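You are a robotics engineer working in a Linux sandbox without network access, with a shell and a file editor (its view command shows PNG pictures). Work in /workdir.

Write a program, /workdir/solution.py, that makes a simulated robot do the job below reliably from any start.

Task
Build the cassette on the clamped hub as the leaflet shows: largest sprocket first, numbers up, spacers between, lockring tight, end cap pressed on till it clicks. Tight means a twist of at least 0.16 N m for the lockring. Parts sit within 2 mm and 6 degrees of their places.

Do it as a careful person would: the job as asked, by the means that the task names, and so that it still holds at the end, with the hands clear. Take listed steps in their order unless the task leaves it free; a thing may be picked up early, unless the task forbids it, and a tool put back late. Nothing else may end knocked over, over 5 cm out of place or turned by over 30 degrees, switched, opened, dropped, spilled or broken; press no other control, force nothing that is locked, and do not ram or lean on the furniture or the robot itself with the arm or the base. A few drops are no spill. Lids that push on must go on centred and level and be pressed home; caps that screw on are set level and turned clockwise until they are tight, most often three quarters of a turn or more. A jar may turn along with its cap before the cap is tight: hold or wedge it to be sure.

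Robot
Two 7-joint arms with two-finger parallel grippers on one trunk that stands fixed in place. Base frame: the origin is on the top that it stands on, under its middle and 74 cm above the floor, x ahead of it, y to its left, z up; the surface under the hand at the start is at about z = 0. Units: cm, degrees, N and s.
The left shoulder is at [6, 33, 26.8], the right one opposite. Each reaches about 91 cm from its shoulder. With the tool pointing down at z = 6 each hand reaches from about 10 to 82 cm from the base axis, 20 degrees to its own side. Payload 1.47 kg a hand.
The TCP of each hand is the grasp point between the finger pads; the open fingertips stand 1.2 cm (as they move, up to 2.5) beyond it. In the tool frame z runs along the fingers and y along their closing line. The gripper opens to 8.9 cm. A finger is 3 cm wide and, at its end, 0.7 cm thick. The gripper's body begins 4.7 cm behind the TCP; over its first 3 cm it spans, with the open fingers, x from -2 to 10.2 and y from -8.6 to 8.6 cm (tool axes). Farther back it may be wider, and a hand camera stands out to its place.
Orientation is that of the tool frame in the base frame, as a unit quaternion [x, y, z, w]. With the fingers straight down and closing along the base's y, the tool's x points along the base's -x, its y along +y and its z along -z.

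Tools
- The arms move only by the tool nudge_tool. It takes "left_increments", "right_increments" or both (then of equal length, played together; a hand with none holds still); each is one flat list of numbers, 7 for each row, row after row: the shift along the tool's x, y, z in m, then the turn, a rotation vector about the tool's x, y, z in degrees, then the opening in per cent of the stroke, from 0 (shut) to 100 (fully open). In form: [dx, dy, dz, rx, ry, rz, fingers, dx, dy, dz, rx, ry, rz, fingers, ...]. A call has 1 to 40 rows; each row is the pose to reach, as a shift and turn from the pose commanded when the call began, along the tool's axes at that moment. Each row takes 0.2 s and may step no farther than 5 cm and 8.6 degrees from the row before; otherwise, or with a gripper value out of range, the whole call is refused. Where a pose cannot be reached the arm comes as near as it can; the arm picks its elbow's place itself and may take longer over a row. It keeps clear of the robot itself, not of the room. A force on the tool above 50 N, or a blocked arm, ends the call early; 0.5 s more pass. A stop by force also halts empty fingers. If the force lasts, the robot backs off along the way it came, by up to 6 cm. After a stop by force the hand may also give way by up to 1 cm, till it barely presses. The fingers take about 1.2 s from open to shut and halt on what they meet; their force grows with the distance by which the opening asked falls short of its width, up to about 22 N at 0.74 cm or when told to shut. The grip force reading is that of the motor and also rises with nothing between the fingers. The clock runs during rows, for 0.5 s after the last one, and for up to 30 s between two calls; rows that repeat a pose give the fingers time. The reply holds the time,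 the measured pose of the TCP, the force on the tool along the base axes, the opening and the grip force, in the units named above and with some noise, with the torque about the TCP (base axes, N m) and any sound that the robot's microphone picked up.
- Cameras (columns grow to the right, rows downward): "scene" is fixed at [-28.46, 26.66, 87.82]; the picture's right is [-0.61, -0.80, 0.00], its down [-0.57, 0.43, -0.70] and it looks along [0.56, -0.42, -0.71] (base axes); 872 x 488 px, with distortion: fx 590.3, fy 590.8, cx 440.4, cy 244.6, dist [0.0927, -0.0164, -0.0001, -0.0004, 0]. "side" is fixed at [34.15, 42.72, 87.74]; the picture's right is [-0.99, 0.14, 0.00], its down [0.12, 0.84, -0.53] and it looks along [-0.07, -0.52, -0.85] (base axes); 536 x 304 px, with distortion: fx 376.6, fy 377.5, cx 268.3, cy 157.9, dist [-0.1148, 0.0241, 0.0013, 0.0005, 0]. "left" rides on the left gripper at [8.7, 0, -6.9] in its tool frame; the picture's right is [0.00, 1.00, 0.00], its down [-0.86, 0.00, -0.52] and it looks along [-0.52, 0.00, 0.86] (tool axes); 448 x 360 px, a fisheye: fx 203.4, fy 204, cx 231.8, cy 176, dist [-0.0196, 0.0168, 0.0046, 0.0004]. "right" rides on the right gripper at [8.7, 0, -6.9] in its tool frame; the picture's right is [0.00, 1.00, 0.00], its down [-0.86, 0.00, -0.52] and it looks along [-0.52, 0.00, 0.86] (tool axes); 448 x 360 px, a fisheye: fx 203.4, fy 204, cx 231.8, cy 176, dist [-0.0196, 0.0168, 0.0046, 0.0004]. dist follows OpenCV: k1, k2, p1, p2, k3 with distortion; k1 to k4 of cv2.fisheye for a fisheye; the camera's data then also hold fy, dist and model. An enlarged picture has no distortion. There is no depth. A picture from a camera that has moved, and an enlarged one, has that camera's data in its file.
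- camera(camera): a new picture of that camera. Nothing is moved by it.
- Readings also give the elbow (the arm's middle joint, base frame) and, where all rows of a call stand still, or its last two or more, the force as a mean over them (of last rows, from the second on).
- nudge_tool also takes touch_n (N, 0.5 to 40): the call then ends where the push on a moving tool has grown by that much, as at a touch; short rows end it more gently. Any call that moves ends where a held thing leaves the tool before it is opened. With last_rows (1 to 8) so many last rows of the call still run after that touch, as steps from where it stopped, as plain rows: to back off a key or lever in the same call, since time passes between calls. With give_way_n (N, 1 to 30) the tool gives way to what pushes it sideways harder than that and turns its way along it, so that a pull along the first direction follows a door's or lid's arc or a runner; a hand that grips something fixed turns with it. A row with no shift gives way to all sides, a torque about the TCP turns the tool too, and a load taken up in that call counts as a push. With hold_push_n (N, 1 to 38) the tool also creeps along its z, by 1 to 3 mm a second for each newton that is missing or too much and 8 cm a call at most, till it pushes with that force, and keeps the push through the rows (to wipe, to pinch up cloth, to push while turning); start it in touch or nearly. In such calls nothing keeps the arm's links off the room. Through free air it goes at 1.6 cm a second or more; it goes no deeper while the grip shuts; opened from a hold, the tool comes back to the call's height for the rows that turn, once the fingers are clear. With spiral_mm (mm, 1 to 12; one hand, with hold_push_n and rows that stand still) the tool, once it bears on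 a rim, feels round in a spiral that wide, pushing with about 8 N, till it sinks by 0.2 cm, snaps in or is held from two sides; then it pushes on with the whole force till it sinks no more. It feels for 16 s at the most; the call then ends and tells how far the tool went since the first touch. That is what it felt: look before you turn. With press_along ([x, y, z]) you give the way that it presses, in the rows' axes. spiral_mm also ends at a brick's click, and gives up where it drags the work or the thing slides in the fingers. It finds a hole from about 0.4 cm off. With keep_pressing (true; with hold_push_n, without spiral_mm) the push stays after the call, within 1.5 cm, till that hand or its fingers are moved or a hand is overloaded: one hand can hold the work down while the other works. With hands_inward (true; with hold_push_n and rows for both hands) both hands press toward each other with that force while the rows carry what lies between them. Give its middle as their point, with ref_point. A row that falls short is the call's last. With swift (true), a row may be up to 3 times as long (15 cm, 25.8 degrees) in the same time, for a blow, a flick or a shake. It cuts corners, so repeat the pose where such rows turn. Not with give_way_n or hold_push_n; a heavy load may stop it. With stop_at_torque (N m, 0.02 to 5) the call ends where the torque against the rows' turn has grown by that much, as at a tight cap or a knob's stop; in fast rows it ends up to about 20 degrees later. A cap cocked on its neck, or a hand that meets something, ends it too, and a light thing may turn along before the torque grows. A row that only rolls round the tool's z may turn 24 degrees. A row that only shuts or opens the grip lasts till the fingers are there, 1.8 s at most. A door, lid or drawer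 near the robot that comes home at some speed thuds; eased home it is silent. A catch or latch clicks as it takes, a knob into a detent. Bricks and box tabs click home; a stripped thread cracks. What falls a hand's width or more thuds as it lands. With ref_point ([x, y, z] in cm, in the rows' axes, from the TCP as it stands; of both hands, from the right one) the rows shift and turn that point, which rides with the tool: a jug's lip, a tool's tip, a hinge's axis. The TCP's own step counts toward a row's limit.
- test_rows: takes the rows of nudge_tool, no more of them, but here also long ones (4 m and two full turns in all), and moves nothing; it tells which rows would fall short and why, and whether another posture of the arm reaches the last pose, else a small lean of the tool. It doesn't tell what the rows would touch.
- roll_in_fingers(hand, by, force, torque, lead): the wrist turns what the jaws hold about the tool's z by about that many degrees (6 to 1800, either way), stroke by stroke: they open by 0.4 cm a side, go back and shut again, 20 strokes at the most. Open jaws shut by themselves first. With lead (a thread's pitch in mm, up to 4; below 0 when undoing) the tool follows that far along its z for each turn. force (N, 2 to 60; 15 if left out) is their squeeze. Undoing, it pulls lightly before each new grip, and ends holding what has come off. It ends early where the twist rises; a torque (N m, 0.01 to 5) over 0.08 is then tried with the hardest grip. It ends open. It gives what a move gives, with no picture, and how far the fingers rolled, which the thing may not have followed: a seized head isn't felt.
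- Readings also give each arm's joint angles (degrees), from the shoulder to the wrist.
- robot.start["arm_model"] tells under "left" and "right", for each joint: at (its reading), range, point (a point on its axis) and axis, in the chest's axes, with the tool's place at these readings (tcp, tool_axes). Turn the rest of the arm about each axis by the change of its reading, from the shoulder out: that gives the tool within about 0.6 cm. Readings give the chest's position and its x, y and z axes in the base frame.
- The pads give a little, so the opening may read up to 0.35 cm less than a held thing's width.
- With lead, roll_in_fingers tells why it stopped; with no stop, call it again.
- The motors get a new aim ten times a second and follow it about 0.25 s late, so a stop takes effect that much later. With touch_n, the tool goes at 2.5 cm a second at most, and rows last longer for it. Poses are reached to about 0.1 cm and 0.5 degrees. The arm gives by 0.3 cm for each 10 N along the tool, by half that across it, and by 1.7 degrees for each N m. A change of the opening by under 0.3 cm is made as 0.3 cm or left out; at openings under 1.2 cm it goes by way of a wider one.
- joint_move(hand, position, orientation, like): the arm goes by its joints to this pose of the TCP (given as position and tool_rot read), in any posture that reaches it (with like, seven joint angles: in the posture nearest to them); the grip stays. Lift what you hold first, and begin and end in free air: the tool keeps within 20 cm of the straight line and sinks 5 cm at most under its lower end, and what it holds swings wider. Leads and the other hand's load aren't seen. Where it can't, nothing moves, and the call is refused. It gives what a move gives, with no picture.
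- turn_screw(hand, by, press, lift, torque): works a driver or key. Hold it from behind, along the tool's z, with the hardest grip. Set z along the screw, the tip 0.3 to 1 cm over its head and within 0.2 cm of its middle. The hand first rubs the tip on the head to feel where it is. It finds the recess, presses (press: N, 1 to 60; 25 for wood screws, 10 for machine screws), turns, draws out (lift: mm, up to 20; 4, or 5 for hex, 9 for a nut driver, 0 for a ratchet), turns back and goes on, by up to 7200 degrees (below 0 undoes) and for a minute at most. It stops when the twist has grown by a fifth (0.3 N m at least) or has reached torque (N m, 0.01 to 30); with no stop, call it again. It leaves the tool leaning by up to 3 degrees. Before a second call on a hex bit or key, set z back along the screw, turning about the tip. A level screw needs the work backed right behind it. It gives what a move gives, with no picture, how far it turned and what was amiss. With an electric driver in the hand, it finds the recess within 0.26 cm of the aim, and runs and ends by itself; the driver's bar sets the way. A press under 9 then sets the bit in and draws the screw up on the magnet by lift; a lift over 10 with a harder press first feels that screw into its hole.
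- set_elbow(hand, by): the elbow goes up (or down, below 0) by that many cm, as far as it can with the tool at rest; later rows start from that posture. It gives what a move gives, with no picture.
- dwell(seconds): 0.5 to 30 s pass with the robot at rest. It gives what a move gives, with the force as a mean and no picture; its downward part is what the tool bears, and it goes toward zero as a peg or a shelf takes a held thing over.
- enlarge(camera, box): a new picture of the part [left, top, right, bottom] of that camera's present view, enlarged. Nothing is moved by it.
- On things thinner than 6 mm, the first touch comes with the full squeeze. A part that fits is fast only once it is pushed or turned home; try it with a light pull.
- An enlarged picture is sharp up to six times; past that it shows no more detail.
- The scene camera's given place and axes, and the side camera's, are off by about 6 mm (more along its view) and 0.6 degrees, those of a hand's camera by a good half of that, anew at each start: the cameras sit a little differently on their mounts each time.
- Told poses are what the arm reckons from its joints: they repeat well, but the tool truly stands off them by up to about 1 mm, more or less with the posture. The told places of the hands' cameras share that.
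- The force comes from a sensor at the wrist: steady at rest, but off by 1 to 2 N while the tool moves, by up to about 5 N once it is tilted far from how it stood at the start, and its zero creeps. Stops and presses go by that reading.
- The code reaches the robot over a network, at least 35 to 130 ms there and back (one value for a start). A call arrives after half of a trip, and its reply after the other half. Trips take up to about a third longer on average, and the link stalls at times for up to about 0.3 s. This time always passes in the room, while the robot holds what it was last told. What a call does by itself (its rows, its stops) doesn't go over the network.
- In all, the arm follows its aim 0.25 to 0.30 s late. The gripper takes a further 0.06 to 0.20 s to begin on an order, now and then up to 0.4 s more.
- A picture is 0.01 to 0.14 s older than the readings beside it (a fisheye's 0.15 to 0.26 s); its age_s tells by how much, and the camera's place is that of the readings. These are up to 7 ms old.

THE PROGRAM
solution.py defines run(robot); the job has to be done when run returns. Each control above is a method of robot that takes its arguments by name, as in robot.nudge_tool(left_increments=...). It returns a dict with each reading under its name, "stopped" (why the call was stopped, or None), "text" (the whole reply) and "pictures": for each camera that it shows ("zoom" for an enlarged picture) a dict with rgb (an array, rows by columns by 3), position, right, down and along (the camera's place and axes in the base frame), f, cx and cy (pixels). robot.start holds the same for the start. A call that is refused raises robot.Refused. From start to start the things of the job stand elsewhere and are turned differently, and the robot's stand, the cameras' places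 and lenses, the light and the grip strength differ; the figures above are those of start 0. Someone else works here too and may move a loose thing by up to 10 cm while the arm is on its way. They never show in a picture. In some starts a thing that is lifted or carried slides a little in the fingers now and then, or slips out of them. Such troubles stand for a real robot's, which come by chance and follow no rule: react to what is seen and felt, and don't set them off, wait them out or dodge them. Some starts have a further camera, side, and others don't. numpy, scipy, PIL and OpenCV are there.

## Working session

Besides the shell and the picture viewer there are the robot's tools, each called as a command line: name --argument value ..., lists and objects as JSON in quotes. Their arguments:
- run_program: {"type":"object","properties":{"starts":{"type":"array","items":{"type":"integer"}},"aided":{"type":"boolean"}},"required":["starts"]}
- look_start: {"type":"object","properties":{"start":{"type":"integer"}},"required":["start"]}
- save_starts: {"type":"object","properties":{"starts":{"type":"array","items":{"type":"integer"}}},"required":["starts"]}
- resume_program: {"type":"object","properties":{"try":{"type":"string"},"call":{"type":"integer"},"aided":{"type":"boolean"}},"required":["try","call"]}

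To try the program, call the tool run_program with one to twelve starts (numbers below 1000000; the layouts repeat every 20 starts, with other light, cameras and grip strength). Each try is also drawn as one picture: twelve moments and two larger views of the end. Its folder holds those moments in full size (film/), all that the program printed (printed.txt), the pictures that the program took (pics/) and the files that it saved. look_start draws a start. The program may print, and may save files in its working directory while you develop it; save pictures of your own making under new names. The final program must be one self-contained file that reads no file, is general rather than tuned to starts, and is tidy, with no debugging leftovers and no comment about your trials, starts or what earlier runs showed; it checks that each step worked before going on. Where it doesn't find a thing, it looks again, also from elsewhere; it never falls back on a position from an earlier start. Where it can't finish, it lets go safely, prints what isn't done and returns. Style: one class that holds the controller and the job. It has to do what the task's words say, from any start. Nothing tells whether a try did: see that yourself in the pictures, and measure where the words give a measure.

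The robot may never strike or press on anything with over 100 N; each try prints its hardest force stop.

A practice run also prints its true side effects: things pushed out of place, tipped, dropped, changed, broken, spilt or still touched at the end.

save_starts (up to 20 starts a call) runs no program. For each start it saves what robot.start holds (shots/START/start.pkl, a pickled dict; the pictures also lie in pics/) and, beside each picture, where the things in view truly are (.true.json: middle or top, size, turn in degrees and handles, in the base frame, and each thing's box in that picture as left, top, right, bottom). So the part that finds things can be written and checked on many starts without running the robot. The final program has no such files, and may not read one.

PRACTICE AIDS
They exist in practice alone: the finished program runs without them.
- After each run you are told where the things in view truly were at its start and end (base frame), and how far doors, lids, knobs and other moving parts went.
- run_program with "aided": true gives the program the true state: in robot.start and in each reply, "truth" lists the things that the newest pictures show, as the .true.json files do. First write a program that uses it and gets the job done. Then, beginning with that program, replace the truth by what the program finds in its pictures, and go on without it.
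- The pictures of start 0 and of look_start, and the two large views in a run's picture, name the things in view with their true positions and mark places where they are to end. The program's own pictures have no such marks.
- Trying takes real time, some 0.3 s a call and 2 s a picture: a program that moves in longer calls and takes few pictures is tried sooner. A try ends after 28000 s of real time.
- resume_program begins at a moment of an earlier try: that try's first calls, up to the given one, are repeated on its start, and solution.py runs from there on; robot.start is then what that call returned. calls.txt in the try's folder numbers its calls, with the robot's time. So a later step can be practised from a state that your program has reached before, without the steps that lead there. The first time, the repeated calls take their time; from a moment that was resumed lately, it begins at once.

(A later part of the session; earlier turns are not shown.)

```bash
cd /workdir; cat src/p7_find.py src/p8_survey.py
```

```text
    # ------------------------------------------------------------------ finding things

    def hub_guesses(self, pictures):
        """Places where pictures from above show a bright flange over a blue vice, the likeliest first."""
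        step, score = 0.25, 0
        apart = np.linalg.norm(grid(4.5, step), axis=-1)
        flange, around, vice = (apart > 2.1) & (apart < 3.0), (apart > 3.3) & (apart < 4.2), apart < 4.5
        for picture in pictures:
            for z, mix, pattern in ((FLANGE_TOP, GREY, flange / flange.sum() - around / around.sum()),
                                    (1.0, BLUE, 2 * vice / vice.sum())):
                points, tone = self.plan_view(picture, level((28, 0), z), 27, step)
                score += cv2.filter2D(np.nan_to_num(tone @ mix - np.nanmedian(tone @ mix)), -1, pattern)
        return self.peaks(points * [1, 1, 0], np.where(points[..., 0] < 43, score, 0), 0.3, 4)

    def hub_model(self, xy, rise=0.0, flange=True):
        """The circles of the hub as seen from above; rise lifts them, to allow for the camera's height."""
        rings = [(0.855, 14.8, -1), (0.593, 16.1, 1), (0.5, AXLE_TOP, -1)] + [(FLANGE_RADIUS, FLANGE_TOP, -1)] * flange
        return np.vstack([circle(level(xy, z + rise), radius)[:, ::way] for radius, z, way in rings])

    def bare_hub(self, picture, guess):
        """The hub's axis and how much nearer it looks than it should, in a picture from above; None if not there."""
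        spots = level(guess, 0) + grid(1.5, 0.1).reshape(-1, 3)
        flange = circle(UP * FLANGE_TOP, FLANGE_RADIUS)[:, ::-1]
        spot = spots[self.support(picture, flange + spots[:, None, None], GREY, 0.2 * picture["f"] / 24).argmax()]
        values, _ = self.fit(picture, lambda v: flange + v, spot, GREY, 10)
        values, share = self.fit(picture, lambda v: self.hub_model(v, v[2]), values, GREY, 3)
        self.log('bare hub', values, share)  #DBG
        return values if share > 0.6 else None

    def spline_phase(self, picture, xy, rise):
        """The bearing of one of the hub's splines, from the bright spots that their ends make."""
        angles = np.arange(360)
        ring = np.array([1.565, 1.59])[:, None, None] * heading(angles) + level(xy, BODY_TOP + rise)
        tone = (sample(picture["tone"], self.project(picture, ring)) @ GREY).mean(0)
        return np.angle(tone @ np.exp(2j * np.pi * angles / SPLINE_PITCH), deg=True) * SPLINE_PITCH / 360

    def pegged_spacers(self, picture):
        """The top middles of the spacers that a picture shows on their pegs."""
        step, eye = 0.15, self.camera(picture)[0]
        points, tone = self.plan_view(picture, level(self.hub, PEG_TOP), 30, step)
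        grey = np.nan_to_num(tone @ GREY, nan=float(np.nanmean(tone)))
        apart = np.hypot(*np.mgrid[-17:18, -17:18]) * step
        pattern = -np.exp(-0.5 * ((apart - (SPACER_RADIUS + PEG_RADIUS) / 2) / 0.2) ** 2)
        score = cv2.matchTemplate(grey, pattern.astype(np.float32), cv2.TM_CCOEFF_NORMED)
        found = []
        for guess in self.peaks(points[17:-17, 17:-17], score, 0.5, 3.5):
            shape = np.vstack([silhouette(circle(guess, SPACER_RADIUS), SPACER_THICK, eye), circle(guess, PEG_RADIUS)[:, ::-1]])
            shift, share = self.fit(picture, lambda v: shape + level(v, 0), (0, 0), GREY, 2.5)
            if share > 0.6:
                found.append(guess + level(shift, 0))
        return found

    def rack_guesses(self, pictures):
        """Middles and yaws of the wooden boards that may be racks, nearest to the hub first."""
        step = 0.3
        views = [self.plan_view(picture, level(self.hub, RACK_TOP), 51, step) for picture in pictures]
        blue = np.ma.masked_invalid([tone @ BLUE for _, tone in views])
        wood = np.clip((np.ma.median(blue, (1, 2))[:, None, None] - blue) / 0.25, 0, 1).mean(0).filled(0)
        yaws, scores, points = np.arange(-45, 46, 3), [], views[0][0]
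        for yaw in yaws:
            out = (np.abs(grid(14.4, step) @ turn(UP, yaw))[..., :2] - RACK_HALF).max(-1)
            inside, margin = out < 0, (out > 0.2) & (out < 1.2)
            scores.append(cv2.filter2D(wood.astype(np.float32), -1, inside / inside.sum() - margin / margin.sum()))
        found = self.peaks(points, np.max(scores, 0), 0.35, 9)
        return [(p, yaws[np.argmax(scores, 0)[(points == p).all(-1)][0]])
                for p in sorted(found, key=lambda p: np.linalg.norm(p - self.hub))]

    def slots(self, picture, middle, yaw):
        """The floors of a rack's slots, each with the axes of a plate that stands in it with its number to the robot."""
        axes = turn(UP, yaw)
        corners = np.array([(1, -1, 0), (1, 1, 0), (-1, 1, 0), (-1, -1, 0)]) * (*RACK_HALF, 0)
        shape = silhouette(polygon(corners, 16), RACK_TOP, self.eye(picture, middle, axes))
        middle, axes, share = self.locate(picture, shape, middle, axes, BLUE, 2.4, 8, (0, 1, 5))
        self.log('rack', middle, bearing_of(axes[:, 0]), share)  #DBG
        standing = turn(axes[:, 1], 2) @ np.column_stack([-UP, -axes[:, 1], -axes[:, 0]])
        return [(level(middle + axes[:, 0] * (SLOT_PITCH * n - 0.35), SLOT_FLOOR), standing) for n in range(-2, 3)]

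    def showing(self, picture, k, middle, axes):
        """The edges of a standing plate that show above the rack, in its own axes."""
        shape = plate_edges(k, self.eye(picture, middle, axes))
        return shape[(shape @ axes[2] + middle[2]).min(1) > RACK_TOP]

    def standing_plate(self, picture, k, middle, axes, half):
        """Finds a plate that stands within half cm of a pose: its middle, its axes and how well it fits."""
        def settle(start, tried):
            shape = self.showing(picture, k, start, tried)
            start = self.locate(picture, shape @ tried.T, start, LEVEL, EITHER, half, free=(0, 1), reach=[3])[0]
            return self.locate(picture, shape, start, tried, EITHER, 0.1, 4, range(6), reach=(4, 2))

        side = np.cross(UP, axes[:, 2])
        found = max((settle(middle, turn(side, lean) @ axes) for lean in (-2, 0, 2)), key=share_of)
        if found[2] < 0.6:
            rolled = [found[1] @ turn(UP, angle) for angle in range(0, 360, 3)]
            shapes = [self.showing(picture, k, found[0], a)[::2] @ a.T + found[0] for a in rolled]
            spots = (grid(0.3, 0.1) @ found[1].T).reshape(-1, 1, 1, 3)
            best = np.argmax([self.support(picture, shape + spots, EITHER).max() for shape in shapes])
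            found = max(found, settle(found[0], rolled[best]), key=share_of)
        self.log('standing', k, found[0], found[0] - middle, np.degrees(found[1][:, 2] - axes[:, 2]), np.degrees(found[1][:, 0] - axes[:, 0]), found[2])  #DBG
        return found

    def find_plate(self, picture, k, middle, axes, half, swing, pinched_by=None):
        shape = plate_edges(k, self.eye(picture, middle, axes))
        if pinched_by:
            p, tool = self.pose(pinched_by)
            x, _, z = ((shape.mean(1) @ axes.T + middle - p) @ tool).T
            shape = shape[(np.abs(x) > 1.8) | (z > finger_reach(0) + 0.3)]
        return self.locate(picture, shape, middle, axes, EITHER, half, swing, range(6))

    def find_axle(self, picture):
        shape = self.hub_model(ORIGIN, flange=False)
        return self.locate(picture, shape, self.axis[picture["hand"]], LEVEL, GREY, 0.6, free=(0, 1), reach=[3])[0]

    def find_stack(self, hand):
        """The hub's axis for this hand: halfway between its calibration and what the stacked plates' rims show now."""
        guess = self.axis[hand]
        picture = self.snap(hand, level(guess, 11.5), 7.5)
        eye, rims = self.eye(picture, guess), []
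        for k, yaw in self.stacked.items():
            rim = rim_shape(k) @ turn(UP, yaw).T + UP * (seat(k) + PLATE_THICK / 2)
            rim = rim[unit(rim.mean(1)[:, :2]) @ unit(eye[:2]) > -0.35]
            rims += [rim, rim[flanks(rim, eye)] - UP * PLATE_THICK]
        axis, _, share = self.locate(picture, np.vstack(rims), guess, LEVEL, EITHER, 0.3, reach=[3])
        self.log('stack', axis - guess, share)  #DBG
        return level((axis + guess) / 2, axis[2]) if share > 0.25 else guess

    def spacer_shows(self, hand, middle):
        """Whether a hand's camera shows a level spacer round the splines, with the middle of its top at this place."""
        picture = self.coarsened(self.snap(hand, middle, 3.4), middle, 0.04)
        eye = self.eye(picture, middle)
        rim, heights = round_edges("pegged spacer", eye), np.linspace(middle[2], AXLE_TOP, 30)
        foot = rim.mean(1, keepdims=True)
        sight = foot + (eye - foot) * (heights[:, None] - middle[2] - foot[..., 2:]) / eye[2]
        shows = (np.linalg.norm(sight[..., :2], axis=2) > np.where(heights < BODY_TOP + 0.1, 1.85, 1.0)).all(1)
        if not self.opening[hand]:
            shows &= foot[:, 0] @ self.pose(hand)[1][:, 0] > 1.4
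        if shows.sum() < 5:
            return False
        seen, _, share = self.locate(picture, rim[shows], middle, LEVEL, GREY, 0.15, free=(0, 1), reach=[3])
        self.log('spacer shows', 'held' if not self.opening[hand] else 'free', middle[2], (seen - middle) @ self.pose(hand)[1], shows.sum(), share)  #DBG
        return share > 0.77 and np.linalg.norm(seen - middle) < 0.2

    def find_round(self, picture, name, top, half, axes=LEVEL, held=False):
        """Finds a round part whose top is within half cm of a place: that top, the part's axes and how well it fits."""
        picture = self.coarsened(picture, top, 0.07 if name == "lockring" else 0.025)
        shape = round_edges(name, self.eye(picture, top, axes))
        reach = (20, 8, 3) if held else (8, 3)
        return self.locate(picture, shape, top, axes, ROUND[name][3], half, free=range(5 if held else 3), reach=reach)

    def loose_guesses(self, picture, name):
        """Places on the bench near the hub where a picture may show this part, the likeliest first."""
        radius, _, _, mix, height, _ = ROUND[name]
        step = 0.15
        points, tone = self.plan_view(picture, level(self.hub, height * 0.7), 30, step)
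        tone = np.nan_to_num(tone @ mix, nan=float(np.nanmedian(tone @ mix)))
        apart = np.linalg.norm(grid(radius + 1.5, step), axis=-1)
        part = (apart < radius - 0.1) & (apart >= ROUND[name][1])
        around = (apart > radius + 0.5) & (apart < radius + 1.5)
        score = cv2.filter2D(tone, -1, around / around.sum() - part / part.sum())
        near = np.linalg.norm((points - self.hub)[..., :2], axis=-1)
        score[(near > 29) | (near < 4) | (points[..., 0] > self.hub[0] + 16)] = 0
        return [level(p, height) for p in self.peaks(points, score, 0.3, 3)]

    # ------------------------------------------------------------------ survey

    def find_hub(self):
        """Looks over the bench with both hands and checks the likeliest places of the hub from close by."""
        for x, y in ((27, 12), (33, 5)):
            for hand, eye in zip(HANDS, np.array([(x, y, 47.0), (x, -y, 47.0)])):
                self.park(OTHER[hand])
                self.look(hand, eye, level(eye, 0))
                self.wide.append(self.wide_snap(hand, level(eye, 0), 60))
            for guess in self.hub_guesses(self.wide)[:3]:
                self.look("right", level(guess, 34), guess)
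                seen = self.bare_hub(self.snap("right", level(guess, 12), 4.5), guess)
                if seen is not None:
                    self.hub = level(seen, 0)
                    self.boxes = self.room(self.hub)
                    return
        raise RuntimeError("the hub is not to be seen")

    def calibrate(self, hand):
        """Finds a camera's mount error and the hub's axis, from how hub and spacers look at two bearings."""
        self.park(OTHER[hand])
        close, bearings = [], range(0, 360, 20)
        for _ in range(5):
            bearing = self.look(hand, level(self.hub, 34), self.hub, bearings)
            bearings = range(bearing + 120, bearing + 241, 20)
            self.wide.append(self.wide_snap(hand, self.hub, 30))
            picture = self.snap(hand, level(self.hub, 12), 4.5)
            seen = self.bare_hub(picture, self.hub)
            if seen is not None:
                close.append((picture, self.project(picture, self.hub_model(seen, seen[2])[::12, 0])))
                self.phase = self.spline_phase(picture, seen, seen[2])
            if len(close) == 2:
                break
        else:
            raise RuntimeError("the hub does not show from above")
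        rings, sightings = [], []
        for picture in self.wide:
            for ring in self.pegged_spacers(picture) if picture["hand"] == hand else []:
                n = next((n for n, known in enumerate(rings) if np.linalg.norm(ring - known) < 2), len(rings))
                rings += [ring] * (n == len(rings))
                sightings.append((picture, n, self.project(picture, ring)))

        def misses(v):
            mount, axis, places = v[:6], v[6:8], v[8:].reshape(-1, 2)
            far = [(self.project(p, level(places[n], PEG_TOP), mount) - at) * 350 / p["f"] for p, n, at in sightings]
            near = [(self.project(p, self.hub_model(axis)[::12, 0], mount) - at) * 730 / p["f"] for p, at in close]
            return np.r_[np.ravel(far), np.ravel(near), mount[:3] / 0.5, mount[3:] / 0.4]

        guess = np.r_[np.zeros(6), self.hub[:2], np.reshape(rings, (-1, 3))[:, :2].ravel()]
        found = least_squares(misses, guess, loss="soft_l1").x
        self.mount[hand], self.axis[hand] = found[:6], level(found[6:8], 0)
        self.spacers = [level(xy, PEG_TOP) for xy in found[8:].reshape(-1, 2)]
        self.log('calib', hand, found[:8], self.phase, len(rings), len(sightings))  #DBG

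    def rack_contents(self, pictures, middle, yaw, wanted):
        """A rack's slots, and for each one how much the pictures speak for each of the wanted plates."""
        spots = grid(0.4, 0.1).reshape(-1, 1, 1, 3)

        def evidence(k, foot, axes):
            p = foot - axes[:, 0] * PLATES[k][1]
            return sum(self.support(picture, self.showing(picture, k, p, axes)[::2] @ axes.T + p + spots, EITHER).max()
                       ** 0.5 for picture in pictures)

        readings = [self.slots(picture, middle, yaw) for picture in pictures]
        return max(((slots, np.array([[evidence(k, *slot) for k in wanted] for slot in slots])) for slots in readings),
                   key=lambda reading: reading[1].max(1).sum())

    def find_racked(self, wide):
        """Finds the racks in wide pictures, then looks at each from two sides to tell which plate stands where."""
        wanted = [k for k in range(len(PLATES)) if k not in self.stacked]
        slots, scores = [], []
        guesses = [(p, yaw) for p, yaw in self.rack_guesses(wide) if np.linalg.norm(p - self.hub) > 15]
        for side in (1, -1):
            for middle, yaw in [(p, yaw) for p, yaw in guesses if (p - self.hub)[1] * side > 0][:1]:
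                eyes = [level(middle + heading(yaw) * ahead, 38) for ahead in (9, -13)]
                pictures = [self.overview(eye, middle + 2 * UP, 15) for eye in eyes]
                stands, score = self.rack_contents(pictures, middle, yaw, wanted)
                slots += stands
                scores += list(score)
        rows, columns = linear_sum_assignment(np.reshape(scores, (-1, len(wanted))), maximize=True)
        self.racked = {wanted[c]: (slots[r][0] - slots[r][1][:, 0] * PLATES[wanted[c]][1], slots[r][1])
                       for r, c in zip(rows, columns)}
        self.log('racked', [wanted[c] for c in columns], np.array([scores[r][c] for r, c in zip(rows, columns)], float))  #DBG

    def survey(self):
        self.wide = []
        for hand in HANDS:
            self.grip(hand, STROKE)
        self.find_hub()
        for hand in HANDS[::-1]:
            self.calibrate(hand)
        self.hub = (self.axis["left"] + self.axis["right"]) / 2
        self.find_racked(self.wide)

    def viewpoints(self):
        """Pictures of the bench round the hub from one place after another, beginning with another one each time."""
        places = np.array([(-10, 0, 40), (-4, 12, 40), (-4, -12, 40), (-14, 8, 32), (-14, -8, 32), (4, 0, 42)])
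        for place in np.roll(places, -self.searches, 0):
            self.searches += 1
            try:
                picture = self.overview(self.hub + place, self.hub + place * [1, 1, 0] / 2, 28)
            except RuntimeError:
                continue
            yield picture
```

```bash
cd /workdir; cat src/p9_plate.py
```

```text
    # ------------------------------------------------------------------ plates

    @staticmethod
    def bite(k):
        """How far from a plate's middle the TCP holds it: deep, but clear of the hub if the plate is fed that way."""
        return finger_reach(0) + (0.6 if k >= FIRST_SMALL else max(2.3, PLATES[k][1] - 4.5))

    def pick_track(self, k, lean, flip):
        middle, plate = self.racked[k]
        face = plate[:, 2]
        rise = unit(UP - face * face[2])
        along = turn(face, lean) @ -rise
        grasp, clear = middle - along * self.bite(k), middle - along * (PLATES[k][1] + finger_reach(0) + 1.5)
        way = [clear - along * 3 - face * 6, clear, grasp, grasp + rise * 2.5, grasp + rise * 2.5 - along * 5.5]
        return [(p, tool_frame(along, flip * face)) for p in way]

    def feed_track(self, hand, k, bearing, flip):
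        """The poses that hold a pinched plate over the hub from this side, numbers up, lower it and leave it."""
        along = turn(np.cross(heading(bearing), UP), 5 if k else 8) @ -heading(bearing)
        axes = tool_frame(along, flip * unit(UP - along * along[2]))
        heights = (22, 21) if k >= FIRST_SMALL else (20, FEED_DEPTH)
        high, low = (level(self.axis[hand], z) - along * self.bite(k) for z in heights)
        return [(high, axes), (low, axes), (low - along * 6, axes)]

    def mismatch(self, k, plate):
        """The turn that brings the notches of a plate with these axes over the splines."""
        return wrap(self.phase - bearing_of(plate[:, 0]), SPLINE_PITCH) if k else 0.0

    def feeds(self, hand, k, flip, held):
        """The tracks that feed a plate with these axes in the tool frame, and what its notches make each one cost."""
        tracks = [self.feed_track(hand, k, bearing if hand == "left" else -bearing, flip) for bearing in FEED_BEARINGS]
        turns = np.array([self.mismatch(k, track[0][1] @ held) for track in tracks])
        return tracks, 60 * np.maximum(np.abs(turns) - 5, 0) * (k < FIRST_SMALL)

    def choose_pinch(self, k):
        """Sends a hand to the pinch that suits both the rack and the hub; gives the hand, the lean and the flip."""
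        holds = [(lean, flip) for lean in range(-50, 51, 10) for flip in (1, -1)]
        tracks, extra = [self.pick_track(k, *hold) for hold in holds], {}
        for hand in HANDS:
            costs = {flip: self.costs(hand, self.feeds(hand, k, flip, LEVEL)[0], 1) for flip in (1, -1)}
            extra[hand] = np.array([
                2 * abs(lean) + (costs[flip] + self.feeds(hand, k, flip, track[0][1].T @ self.racked[k][1])[1]).min()
                for (lean, flip), track in zip(holds, tracks)])
        hand, n = self.send(tracks, 1.9, extra)
        self.log('hold', k, hand, holds[n])  #DBG
        return hand, *holds[n]

    def sight_plate(self, hand, k):
        """Takes a last look at a racked plate, and forgets its place if it is not there.

        A plate that is gripped while it leans wedges in its slot, so the pose that is kept is the upright one.
        """
        middle, axes = self.racked.pop(k)
        middle, axes, share = self.standing_plate(self.snap(hand, middle, PLATES[k][1] + 2), k, middle, axes, 1.5)
        if share < (0.55 if k else 0.4):
            raise RuntimeError("the plate is not in its slot")
        righting = turn(np.cross(UP, axes[:, 2]), np.degrees(axes[2, 2]))
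        height = middle[2] - (SLOT_FLOOR + RACK_TOP) / 2
        self.racked[k] = middle + (UP - UP @ righting) * height, righting @ axes

    def reslot(self, k):
        """Takes a small sprocket that is too near an arm's column by its rim and stands it two slots farther off."""
        across = rim_width(k)

        def track(lean, flip):
            middle, plate = self.racked[k]
            face = unit(plate[:, 2] * [1, 1, 0])
            along, low = (turn(np.cross(face, UP), lean) @ v for v in (-UP, -face))
            grasp = middle + along * (0.3 - finger_reach(across)) - low * 0.5
            way = [-along * 8, -along * 5, ORIGIN, UP * 2.5, UP * 2.5 - face * 2 * SLOT_PITCH]
            return [(grasp + p, tool_frame(along, flip * np.cross(UP, face))) for p in way]

        holds = [(lean, flip) for lean in (45, 50, 55) for flip in (1, -1)]
        hand, n = self.send([track(*hold) for hold in holds], across + 1.2)
        self.sight_plate(hand, k)
        way, (middle, plate) = track(*holds[n]), self.racked[k]
        self.pick(hand, way, across - 0.5, across + 0.4)
        top, axes = way[-1]
        for aside in sorted(np.linspace(-0.28, 0.28, 9), key=abs):
            goal = top + plate[:, 2] * aside - UP * 2.5
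            self.glide(hand, [(goal + UP * 2.2, axes), (goal, axes)], step=0.5, touch_n=4)
            if self.pose(hand)[0][2] < goal[2] + 0.9:
                break
        else:
            raise RuntimeError("the sprocket does not go into the other slot")
        self.let_go(hand, across + 1.2)
        self.shift(hand, -7 * axes[:, 2])
        self.racked[k] = middle + goal - way[2][0], plate

    def take_plate(self, k):
        """Pinches a plate and brings it over the hub; gives the hand and the plate's pose in its tool frame."""
        try:
            hand, lean, flip = self.choose_pinch(k)
        except RuntimeError:
            if k < FIRST_SMALL or self.racked[k][0][0] > self.hub[0] - 3:
                raise
            self.reslot(k)
            hand, lean, flip = self.choose_pinch(k)
        self.sight_plate(hand, k)
        track = self.pick_track(k, lean, flip)
        offset, held = UP * self.bite(k), track[2][1].T @ self.racked[k][1]
        self.pick(hand, track, 0.04, 0.5)
        rim = heading(np.arange(0, 360, 30))[:, [0, 2, 1]] * (PLATES[k][1] - 1) + offset
        self.load[hand], self.carried = np.c_[rim, np.full(len(rim), 1.3)], k
        self.go(hand, *self.feeds(hand, k, flip, held))
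        return hand, offset, held

    def plate_in_hand(self, viewer, hand, k, offset, held, rough):
        """Where a plate sits in a hand, as the viewer's camera sees it: its pose in the tool frame and the picture."""
        (p, axes), pinched_by = self.pose(hand), hand if hand != viewer else None
        for half, swing in ((0.2, 2), (1.2, 12), (3.2, 30))[rough:]:
            picture = self.snap(viewer, p + axes @ offset, PLATES[k][1] + max(1, half))
            middle, plate, _ = self.find_plate(picture, k, p + axes @ offset, axes @ held, half, swing, pinched_by)
            middle, plate, share = self.find_plate(picture, k, middle, plate, 0.05, 0, pinched_by)
            self.log('in hand', k, 'slide', (middle - p) @ axes - offset, np.degrees(Rotation.from_matrix(axes.T @ plate @ held.T).as_rotvec()), share)  #DBG
            if share > 0.4:
                return (middle - p) @ axes, axes.T @ plate, picture
        raise RuntimeError("the plate does not show in the fingers")

    def release_plate(self, hand, k):
        self.let_go(hand, 0.8)
        self.shift(hand, self.aim[hand][1][:, 2] * (self.bite(k) - PLATES[k][1] - 3.6), step=1)

    def feed_plate(self, k, hand, offset, held):
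        """Lines a pinched plate up under the other hand's camera, starts it on the splines and lets it slide."""
        viewer = OTHER[hand]
        self.shift(hand, -2.7 * UP, rest=0)
        self.grip(viewer, STROKE)
        self.look(viewer, level(self.axis[viewer], 36), self.axis[viewer])
        for n, twist in enumerate((0, *TWISTS)):
            offset, held, picture = self.plate_in_hand(viewer, hand, k, offset, held, rough=n == 0)
            axle, axes = self.find_axle(picture), self.pose(hand)[1]
            self.log('feed', k, self.pose(hand)[0] + axes @ offset - axle, self.mismatch(k, axes @ held))  #DBG
            axes = turn(UP, self.mismatch(k, axes @ held) + twist) @ axes
            if n == 0:
                self.glide(hand, [(level(axle, 17.3) - axes @ offset, axes)], rest=0)
            self.glide(hand, [(level(axle, 15.2 if n else 15.7) - axes @ offset, axes)], touch_n=4)
            if n and self.thread(hand, offset, level(axle, FEED_DEPTH), axes, BODY_TOP - 0.25):
                break
            if n:
                self.glide(hand, [(level(axle, 15.7) - axes @ offset, axes)])
        else:
            raise RuntimeError("the plate does not go onto the splines")
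        self.shift(hand, UP * (FEED_DEPTH - (self.aim[hand][0] + axes @ offset)[2]), rest=0)
        self.stacked[k] = bearing_of((axes @ held)[:, 0])
        self.release_plate(hand, k)
        self.shift(hand, 5 * UP, rest=0)

    def hand_over(self, k, giver, offset, held):
        """The other hand takes a pinched sprocket by its rim; gives the sprocket's pose in its tool frame."""
        hand, across = OTHER[giver], rim_width(k)
        self.shift(giver, -UP, rest=0)

        def track():
            p, axes = self.pose(giver)
            plate, away = axes @ held, bearing_of(held[2])
            tool = tool_frame(-plate[:, 2], plate @ heading(away + 90 - wrap(away, 360 / PLATES[k][0])))
            return [(p + axes @ offset + plate[:, 2] * (finger_reach(across) + z), tool) for z in (5, 1.5, -0.35)]

        self.grip(hand, min(STROKE, across + 1.6))
        load, self.load[giver] = self.load[giver], NO_LOAD
        try:
            self.go(hand, [track()])
            for n in (1, 2):
                offset, held, _ = self.plate_in_hand(hand, giver, k, offset, held, rough=n == 1)
                self.glide(hand, track()[n:n + 1], touch_n=5)
            self.grip(hand, 0)
            if abs(self.width(hand) - across) > 0.45:
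                self.grip(hand, min(STROKE, across + 1.6))
                raise RuntimeError("the second hand did not get the sprocket by its rim")
        finally:
            self.load[giver] = load
        (p, axes), (q, others) = self.pose(hand), self.pose(giver)
        self.release_plate(giver, k)
        self.park(giver)
        return (q + others @ offset - p) @ axes, axes.T @ others @ held

    def lower_plate(self, k, hand, offset, held):
        """Sets a sprocket that is held by its rim on the splines."""
        for n, twist in enumerate((0, *TWISTS)):
            with suppress(RuntimeError):
                offset, held, _ = self.plate_in_hand(hand, hand, k, offset, held, rough=False)
            axis, plate = self.find_stack(hand), self.pose(hand)[1] @ held
            yaw = bearing_of(plate[:, 0]) + self.mismatch(k, plate)
            axes = turn(UP, yaw + twist) @ held.T
            self.glide(hand, [(level(axis, 15.2 if n else 17.0) - axes @ offset, axes)], touch_n=5)
            home, limit = axis + UP * (seat(k) - 0.3), axis[2] + seat(k) + min(0.5, BODY_TOP - 0.1 - seat(k))
            if n and self.thread(hand, offset, home, axes, limit) or n == len(TWISTS):
                break
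            if n:
                self.glide(hand, [(level(axis, 17.0) - axes @ offset, axes)])
        self.stacked[k] = yaw
        self.let_go(hand, min(STROKE, rim_width(k) + 0.9))
        self.glide(hand, [(level(self.aim[hand][0], 22), axes)])

    def hub_tracks(self, hand, heights, bearings=range(0, 360, 20)):
        return [[(level(self.axis[hand], z), upright(b)) for z in heights] for b in bearings]

    def press(self, hand, top, opening, force=6, rub=None, bearings=range(0, 360, 20)):
        """Presses down with a fingertip on each side of the axle; gives how far above top the tips were stopped.

        rub is a shift and a twist through which the fingertips drag what they press on, with a wiggle at the end.
        """
        self.park(OTHER[hand])
        self.grip(hand, opening)
        reach = finger_reach(opening)
        tracks = self.hub_tracks(hand, (22, max(16, top + 1) + reach, top + reach - 0.06 * force), bearings)
        track = tracks[self.go(hand, tracks)]
        self.glide(hand, track[1:2], rest=0)
        self.glide(hand, track[2:], step=0.4, touch_n=force)
        if rub is not None:
            p, axes = self.aim[hand]
            way = [(p + rub[0] + a / 5000 * heading(a), turn(UP, rub[1] + 3 * heading(a / 2)[1]) @ axes)
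                   for a in range(0, 721, 40)]
            self.glide(hand, way, step=0.1, spin=2, hold_push_n=4)
            self.shift(hand, 0.5 * UP)
            self.glide(hand, [(level(self.aim[hand][0], track[2][0][2]), self.aim[hand][1])], step=0.3, touch_n=force)
        height = self.pose(hand)[0][2] - reach - top
        self.log('press', top, height, rub)  #DBG
        self.glide(hand, [(level(self.aim[hand][0], 20), self.aim[hand][1])])
        return height

    def plate_on_hub(self, hand, k):
        """How a plate lies on the hub: its middle from the axle's foot and its axes; None if it does not show."""
        self.grip(hand, STROKE)
        self.look(hand, level(self.axis[hand], 36), self.axis[hand])
        picture = self.snap(hand, level(self.hub, seat(k)), PLATES[k][1] + 1.6)
        axle, flat = self.find_axle(picture), turn(UP, self.stacked[k])
        centred = [(level(axle, z), flat) for z in np.linspace(seat(k), BODY_TOP, 4)]
        hooked = [(level(axle, BODY_TOP - tilt / 60) + 0.8 * heading(a), turn(heading(a + 90), tilt) @ flat)
                  for a in range(0, 360, 30) for tilt in (10, 25)]
        for poses in (centred, hooked):
            middle, plate, share = max((self.find_plate(picture, k, *pose, 0.5, 20) for pose in poses), key=share_of)
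            self.log('on hub', k, middle - level(axle, seat(k)), np.degrees(plate[:2, 2]), self.mismatch(k, plate), share)  #DBG
            if share > 0.35:
                return middle - axle, plate
        return None

    def seat_plate(self, hand, k):
        """Presses a plate home; where it stays high, drags it to where the camera says that it belongs."""
        top, rub = seat(k) + PLATE_THICK / 2, None
        for n in range(6):
            height = self.press(hand, top, 3.9 if k else 5.5, 6 + n, rub, range(70 * n, 70 * n + (60 if n else 360), 20))
            if height < 0.14:
                return
            seen = self.plate_on_hub(hand, k)
            rub = (-level(seen[0], 0), self.mismatch(k, seen[1])) if seen else (ORIGIN, 12 * (-1) ** n)
            if height < 0.24 and np.linalg.norm(rub[0]) < (0.12 if k else 0.3) and abs(rub[1]) < 3:
                return
        raise RuntimeError("the plate does not go home")

    def fit_plate(self, k):
        hand = self.nearer_hand()
        if k not in self.stacked:
            if k not in self.racked:
                self.find_racked(list(islice(self.viewpoints(), 3)))
            if k not in self.racked:
                raise RuntimeError("the plate is not to be seen")
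            giver, offset, held = self.take_plate(k)
            hand = OTHER[giver]
            if k < FIRST_SMALL:
                self.feed_plate(k, giver, offset, held)
            else:
                self.lower_plate(k, hand, *self.hand_over(k, giver, offset, held))
        self.racked.pop(k, None)
        self.seat_plate(hand, k)

    def nearer_hand(self):
        return min(HANDS, key=lambda hand: np.linalg.norm(self.pose(hand)[0] - self.hub))
```

```bash
cd /workdir; cat src/pa_ring.py src/pb_job.py
```

```text
    # ------------------------------------------------------------------ round parts

    def rim_track(self, name, top, lean, bearing):
        """The way to take a round part by its rim; leaning fingers hold it near their lower edge.

        The last spacers are held less deep, so that they reach the splines before the fingertips reach the stack.
        """
        depth = ROUND[name][5] - 0.25 * (name == "pegged spacer" and len(self.stacked) > 7)
        axes = turn(upright(bearing)[:, 1], lean) @ upright(bearing)
        along, high, aside = axes[:, 2], axes[:, 0] * np.sign(axes[2, 0]), min(1, abs(lean) / 25)
        tips = top + UP * ((1.5 - aside) * high[2] - depth) + high * aside
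        grasp = tips - along * finger_reach(2 * ROUND[name][0])
        return [(grasp + p, axes) for p in (-along * 8, -along * 4, ORIGIN, UP * 1.5, UP * 1.5 - along * 4)]

    def take_round(self, name, tops):
        """Takes the handiest of some round parts, striking it from the list; gives the hand and its pose in the tool."""
        radius = ROUND[name][0]
        for leans in ([0], [0, 15, -15, 25, -25, 35, -35, 45, -45]):
            holds = [(n, lean, b) for n in range(len(tops)) for lean in leans for b in range(0, 360, 20)]
            tracks = [self.rim_track(name, tops[n], lean, b) for n, lean, b in holds]
            if min(self.costs(hand, tracks, 2 * radius + 1).min() for hand in HANDS) < 150:
                break
        beside = [any(0 < np.linalg.norm(top - tops[n]) < 7 and abs(unit(top - tops[n]) @ track[0][1][:, 1]) > 0.7
                      for top in tops) for (n, _, _), track in zip(holds, tracks)]
        extra = 4 * np.abs([lean for _, lean, _ in holds]) + 40 * np.array(beside)
        hand, best = self.send(tracks, 2 * radius + (1 if "spacer" in name else 1.6), extra)
        n, lean, bearing = holds[best]
        guess = tops.pop(n)
        self.glide(hand, tracks[best][1:2])
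        picture = self.snap(hand, guess, radius + 2)
        for rise in (0, 1, 2, -1.3, -2.6):
            top, _, share = self.find_round(picture, name, guess + rise * UP, 1.3 + 0.3 * abs(rise))
            self.log('take', name, hand, lean, bearing, top, top - guess, share)  #DBG
            if share > 0.55 and abs(top[2] - guess[2] - rise) < 0.6 and top[2] > ROUND[name][2] - 0.4:
                break
        else:
            raise RuntimeError(f"the {name} is not where it was seen")
        track = self.rim_track(name, top, lean, bearing)
        self.pick(hand, track, 2 * radius - 0.22, 2 * radius + 0.2)
        grasp, axes = track[2]
        self.load[hand] = np.array([[*(top - grasp - UP * ROUND[name][2] / 2) @ axes, radius + 0.4]])
        return hand, (top - grasp) @ axes, axes.T

    def round_in_hand(self, hand, name, offset, held):
        """Where a round part sits in the fingers: the middle of its top and its axes, in the tool frame."""
        p, axes = self.pose(hand)
        picture = self.snap(hand, p + axes @ offset, ROUND[name][0] + 1.3)
        top, part, share = max((self.find_round(picture, name, p + axes @ offset, 1.0, turn(axes[:, 1], tilt) @ axes @ held, True)
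                                for tilt in (0, 15, -15, 30, -30)), key=share_of)
        self.log('in hand', name, 'slide', (top - p) @ axes - offset, np.degrees(part[:2, 2]), share)  #DBG
        if share < 0.45:
            raise RuntimeError(f"the {name} does not show in the fingers")
        return (top - p) @ axes, axes.T @ part

    def set_round(self, hand, name, offset, held, start, rest, force):
        """Lines a held round part up with the hub, its top at the height start, and lowers it toward the height rest.

        It is let go once it is within 0.3 cm of that, or as near as the fingertips allow.
        """
        above = AXLE_TOP + ROUND[name][4] * (name != "spacer") + 1.9
        turns = [turn(UP, b) @ held.T for b in range(0, 360, 20)]
        tracks = [[(level(self.axis[hand], z) - a @ offset, a) for z in (above + 2.5, above, rest)] for a in turns]
        self.glide(hand, tracks[self.go(hand, tracks)][1:2])
        self.placed.add(name)
        for n in range(4):
            offset, held = self.round_in_hand(hand, name, offset, held)
            axis, axes = self.find_stack(hand), self.pose(hand)[1]
            tilt = np.degrees(np.cross(axes @ held[:, 2], UP))
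            axes = turn(tilt, np.linalg.norm(tilt) > 3) @ axes
            goal = rest
            if name == "spacer":
                tips = axes[2] @ (UP * finger_reach(self.width(hand)) - offset) - 1.5 * abs(axes[2, 0])
                goal, axis = rest - SPACER_THICK - tips, axis - axes @ SPACER_BIAS
                axis = axis + self.miss()  #DBG
            self.glide(hand, [(level(axis, z) - axes @ offset, axes) for z in (above - 0.8, start)], rest=0, step=1.5)
            is_on = self.thread(hand, offset, level(axis, goal - 0.3), axes, goal + 0.3, force)
            if is_on and name == "spacer" and goal > BODY_TOP - 1.2:
                p, tool = self.pose(hand)
                is_on = self.spacer_shows(hand, p + tool @ offset)
            if is_on or n == 3:
                break
            self.glide(hand, [(level(axis, above) - axes @ offset, axes)], step=1.5)
        self.let_go(hand, 2 * ROUND[name][0] + 0.9)
        self.glide(hand, [(level(self.aim[hand][0], 20.5), axes)])

    def miss(self):  #DBG
        return 0  #DBG

    def centre_spacer(self, hand, top, bearings):
        """Closes the jaws loosely round a spacer that hangs on the splines, so that it is centred and drops."""
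        self.park(OTHER[hand])
        self.grip(hand, 7)
        low = max(top - 0.1, BODY_TOP - 1.5) + finger_reach(2 * SPACER_RADIUS)
        tracks = self.hub_tracks(hand, (22, 20.5, low), bearings)
        _, (high, axes), _ = tracks[self.go(hand, tracks)]
        self.glide(hand, [(high, axes)])
        p = self.find_stack(hand) + UP * low
        self.glide(hand, [(p, axes)], touch_n=4)
        self.grip(hand, 2 * SPACER_RADIUS + 0.2)
        self.glide(hand, [(p + axes[:, 1] * aside, axes) for aside in (0.14, -0.14, 0)], step=0.06, touch_n=6)
        self.grip(hand, 5.5)
        self.glide(hand, [(high, axes)])

    def fit_spacer(self, k):
        hand, top = self.nearer_hand(), seat(k) + PLATE_THICK / 2 + SPACER_THICK
        if "spacer" not in self.placed:
            views = map(self.pegged_spacers, islice(self.viewpoints(), 3))
            known, self.spacers = self.spacers or next(filter(None, views), []), []
            hand, offset, held = self.take_round("pegged spacer", known) if known else self.take_loose("spacer")
            self.spacers = known
            self.set_round(hand, "spacer", offset, held, 15.3, top, 5)
            if self.spacer_shows(hand, self.find_stack(hand) + UP * top):
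                return self.placed.remove("spacer")
        for n in range(3):
            if n == 2:
                self.press(hand, top, 3.9)
            self.centre_spacer(hand, top, range(80 * n, 80 * n + 60, 20))
            if self.spacer_shows(hand, self.find_stack(hand) + UP * top):
                return self.placed.remove("spacer")
        raise RuntimeError("the spacer does not go home")

    def take_loose(self, name):
        """Finds a round part on the bench and takes it."""
        for picture in self.viewpoints():
            found = [self.find_round(picture, name, guess, 1.0) for guess in self.loose_guesses(picture, name)[:5]]
            self.log('loose', name, [(np.round(f[0], 1).tolist(), round(f[2], 2)) for f in found])  #DBG
            for top, _, share in sorted(found, key=share_of, reverse=True):
                if share > 0.7:
                    sight = top - self.camera(picture)[0]
                    rise = ROUND[name][4] - top[2]
                    if abs(rise) < 6:
                        return self.take_round(name, [top + sight * rise / sight[2]])
        raise RuntimeError(f"the {name} is not to be seen")

    def twist_held(self, hand):
        """The twist in N m that the gripped lockring bears when the fingers try to turn it on."""
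        self.grip(hand, 0)
        slack, twists = self.reading[hand + "_moment"][2], []
        for _ in range(4):
            p, axes = self.aim[hand]
            self.glide(hand, [(p, turn(UP, -2) @ axes)], spin=1, rest=2)
            twists.append(self.reading[hand + "_moment"][2] - slack)
        self.grip(hand, 5.2)
        self.log('twists', np.array(twists))  #DBG
        return np.median(twists)

    def lockring_there(self, hand):
        """Whether jaws that stand open round the lockring's place meet it when they close."""
        self.grip(hand, 2.8)
        there = self.width(hand) > 3.3
        self.grip(hand, 5.2)
        return there

    def fit_lockring(self):
        hand, just_set = self.nearer_hand(), "lockring" not in self.placed
        if just_set:
            hand, offset, held = self.take_loose("lockring")
            self.set_round(hand, "lockring", offset, held, 17.0, LOCKRING_SET, 6)
        self.park(OTHER[hand])
        self.grip(hand, 5.2)
        tracks = self.hub_tracks(hand, (22, 20, 17))
        track = tracks[self.go(hand, tracks)]
        self.glide(hand, track[1:2])
        axis, axes = self.find_stack(hand), track[0][1]
        for n in range(5):
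            tips = level(axis, max(LOCKRING_SET - 0.2 * n, LOCKRING_TIGHT + 0.1) - 0.7)
            self.glide(hand, [(tips + UP * finger_reach(3.8), axes)], opening=5.2, touch_n=5)
            if n == 0 and not just_set and not self.lockring_there(hand):
                self.placed.remove("lockring")
                raise RuntimeError("the lockring is not on the hub")
            reply = self.robot.roll_in_fingers(hand=hand, by=720, lead=1.0, torque=0.22)
            self.take_in(hand, reply)
            self.log('roll', reply['fingers rolled'], reply['stopped'], reply['text'].split('strokes')[1][:150], self.pose(hand)[0])  #DBG
            axes = upright(bearing_of(self.aim[hand][1][:, 0]))
            if reply["fingers rolled"] < 715 or n == 4:
                self.glide(hand, [(tips + UP * finger_reach(3.8), axes)], opening=5.2, touch_n=5)
                if self.twist_held(hand) > 0.185:
                    break
        else:
            raise RuntimeError("the lockring does not come tight")
        self.shift(hand, 4 * UP)
        if self.press(hand, LOCKRING_TIGHT, 2.5) > 0.2:
            raise RuntimeError("the lockring is tight but not down on the sprockets")

    def fit_cap(self):
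        hand = self.nearer_hand()
        if "end cap" not in self.placed:
            hand, offset, held = self.take_loose("end cap")
            self.heard = ""
            self.set_round(hand, "end cap", offset, held, 18.6, CAP_HOME + 0.6, 14)
        for force in (24, 30, 36):
            height = self.press(hand, CAP_HOME, 0.3, force)
            if height < 0.25 and ("snap" in self.heard or "click" in self.heard):
                return
            if height < -0.3:
                self.placed.remove("end cap")
                raise RuntimeError("the end cap is not on the axle")
        raise RuntimeError("the end cap does not click home")

    # ------------------------------------------------------------------ the job

    def clear_hands(self):
        """Draws both hands clear of the work and puts down whatever they hold."""
        for hand in sorted(HANDS, key=lambda hand: not self.opening[hand]):
            with suppress(RuntimeError, self.robot.Refused):
                if not self.opening[hand] and self.clearance(hand, self.joints(hand))[0] < 2:
                    self.shift(hand, 5 * UP, step=1.5)
                    self.log('lifted clear')  #DBG
                if not self.opening[hand] and hand in self.source:
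                    self.put_back(hand)
            with suppress(RuntimeError, self.robot.Refused):
                self.back_off(hand)
                self.park(hand)
        self.carried = None

    def persist(self, name, step):
        """Tries a step until it has worked; tells whether it did."""
        for attempt in range(6):
            try:
                self.log('STEP', name)  #DBG
                step()
                return True
            except (RuntimeError, self.robot.Refused) as trouble:
                print(f"{name}: {trouble}")
                self.log('TROUBLE', name, trouble)  #DBG
                self.on_trouble()  #DBG
                self.clear_hands()
        return False

    def on_trouble(self):  #DBG
        self.truth_log('trouble')  #DBG

    def truth_log(self, tag):  #DBG
        if 'truth' not in self.robot.start: return  #DBG
        T = {}  #DBG
        for cam in ('scene', self.nearer_hand()) if tag == 'trouble' else (self.nearer_hand(),):  #DBG
            T.update({(t['name'], *t['centre']): {**t, 'name': t['name'].replace('shiny ', '').replace('-tooth sprocket', '').replace('sprocket ', '')} for t in self.robot.camera(camera=cam).get('truth', [])})  #DBG
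        near = lambda t: np.linalg.norm(np.array(t['centre'][:2]) - self.hub[:2])  #DBG
        if self.hub is not None: self.log('TRUTH', tag, ' '.join(f"{t['name'][:12]}:{t['centre'][2]}" + (f"(d{near(t):.1f},t{t['tilt']})" if t['tilt'] > 1 or near(t) > .17 else '') for t in sorted(T.values(), key=lambda t: t['centre'][2]) if near(t) < 5))  #DBG
        if tag == 'trouble': self.log('ALL', ' '.join(f"{t['name'][:12]}{t['centre']}t{t['tilt']}" for t in T.values()).replace(', ', ','))  #DBG

    def steps(self):
        steps = [("survey", self.survey)]
        for k, (teeth, _) in enumerate(PLATES):
            steps.append((f"{teeth}-tooth sprocket" if teeth else "spoke guard", partial(self.fit_plate, k)))
            if 0 < k < len(PLATES) - 1:
                steps.append((f"spacer {k}", partial(self.fit_spacer, k)))
        return steps + [("lockring", self.fit_lockring), ("end cap", self.fit_cap)]

    def build(self):
        steps = self.steps()
        while steps and self.persist(*steps[0]):
            steps.pop(0)
            self.checkpoint(len(steps))  #DBG
            if len(steps) % 2 and 2 < len(steps) < 19: self.truth_log('step')  #DBG
        self.clear_hands()
        print("Not done: " + ", ".join(name for name, _ in steps) if steps else "The cassette is built.")

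    def checkpoint(self, n):  #DBG
        import pickle  #DBG
        d = {k: v for k, v in self.__dict__.items() if k not in ('robot', 'reading', 'log', 'wide')}  #DBG
        d['last'] = {k: v for k, v in self.reading.items() if k not in ('pictures', 'truth')}  #DBG
        d['first'] = {**d['last'], 'pictures': {h: {**self.robot.start['pictures'][h], 'rgb': np.zeros((360, 448, 0), np.uint8)} for h in HANDS}}  #DBG
        pickle.dump(d, open(f'left{n}.pkl', 'wb'))  #DBG


def run(robot):
    CassetteBuilder(robot).build()
```

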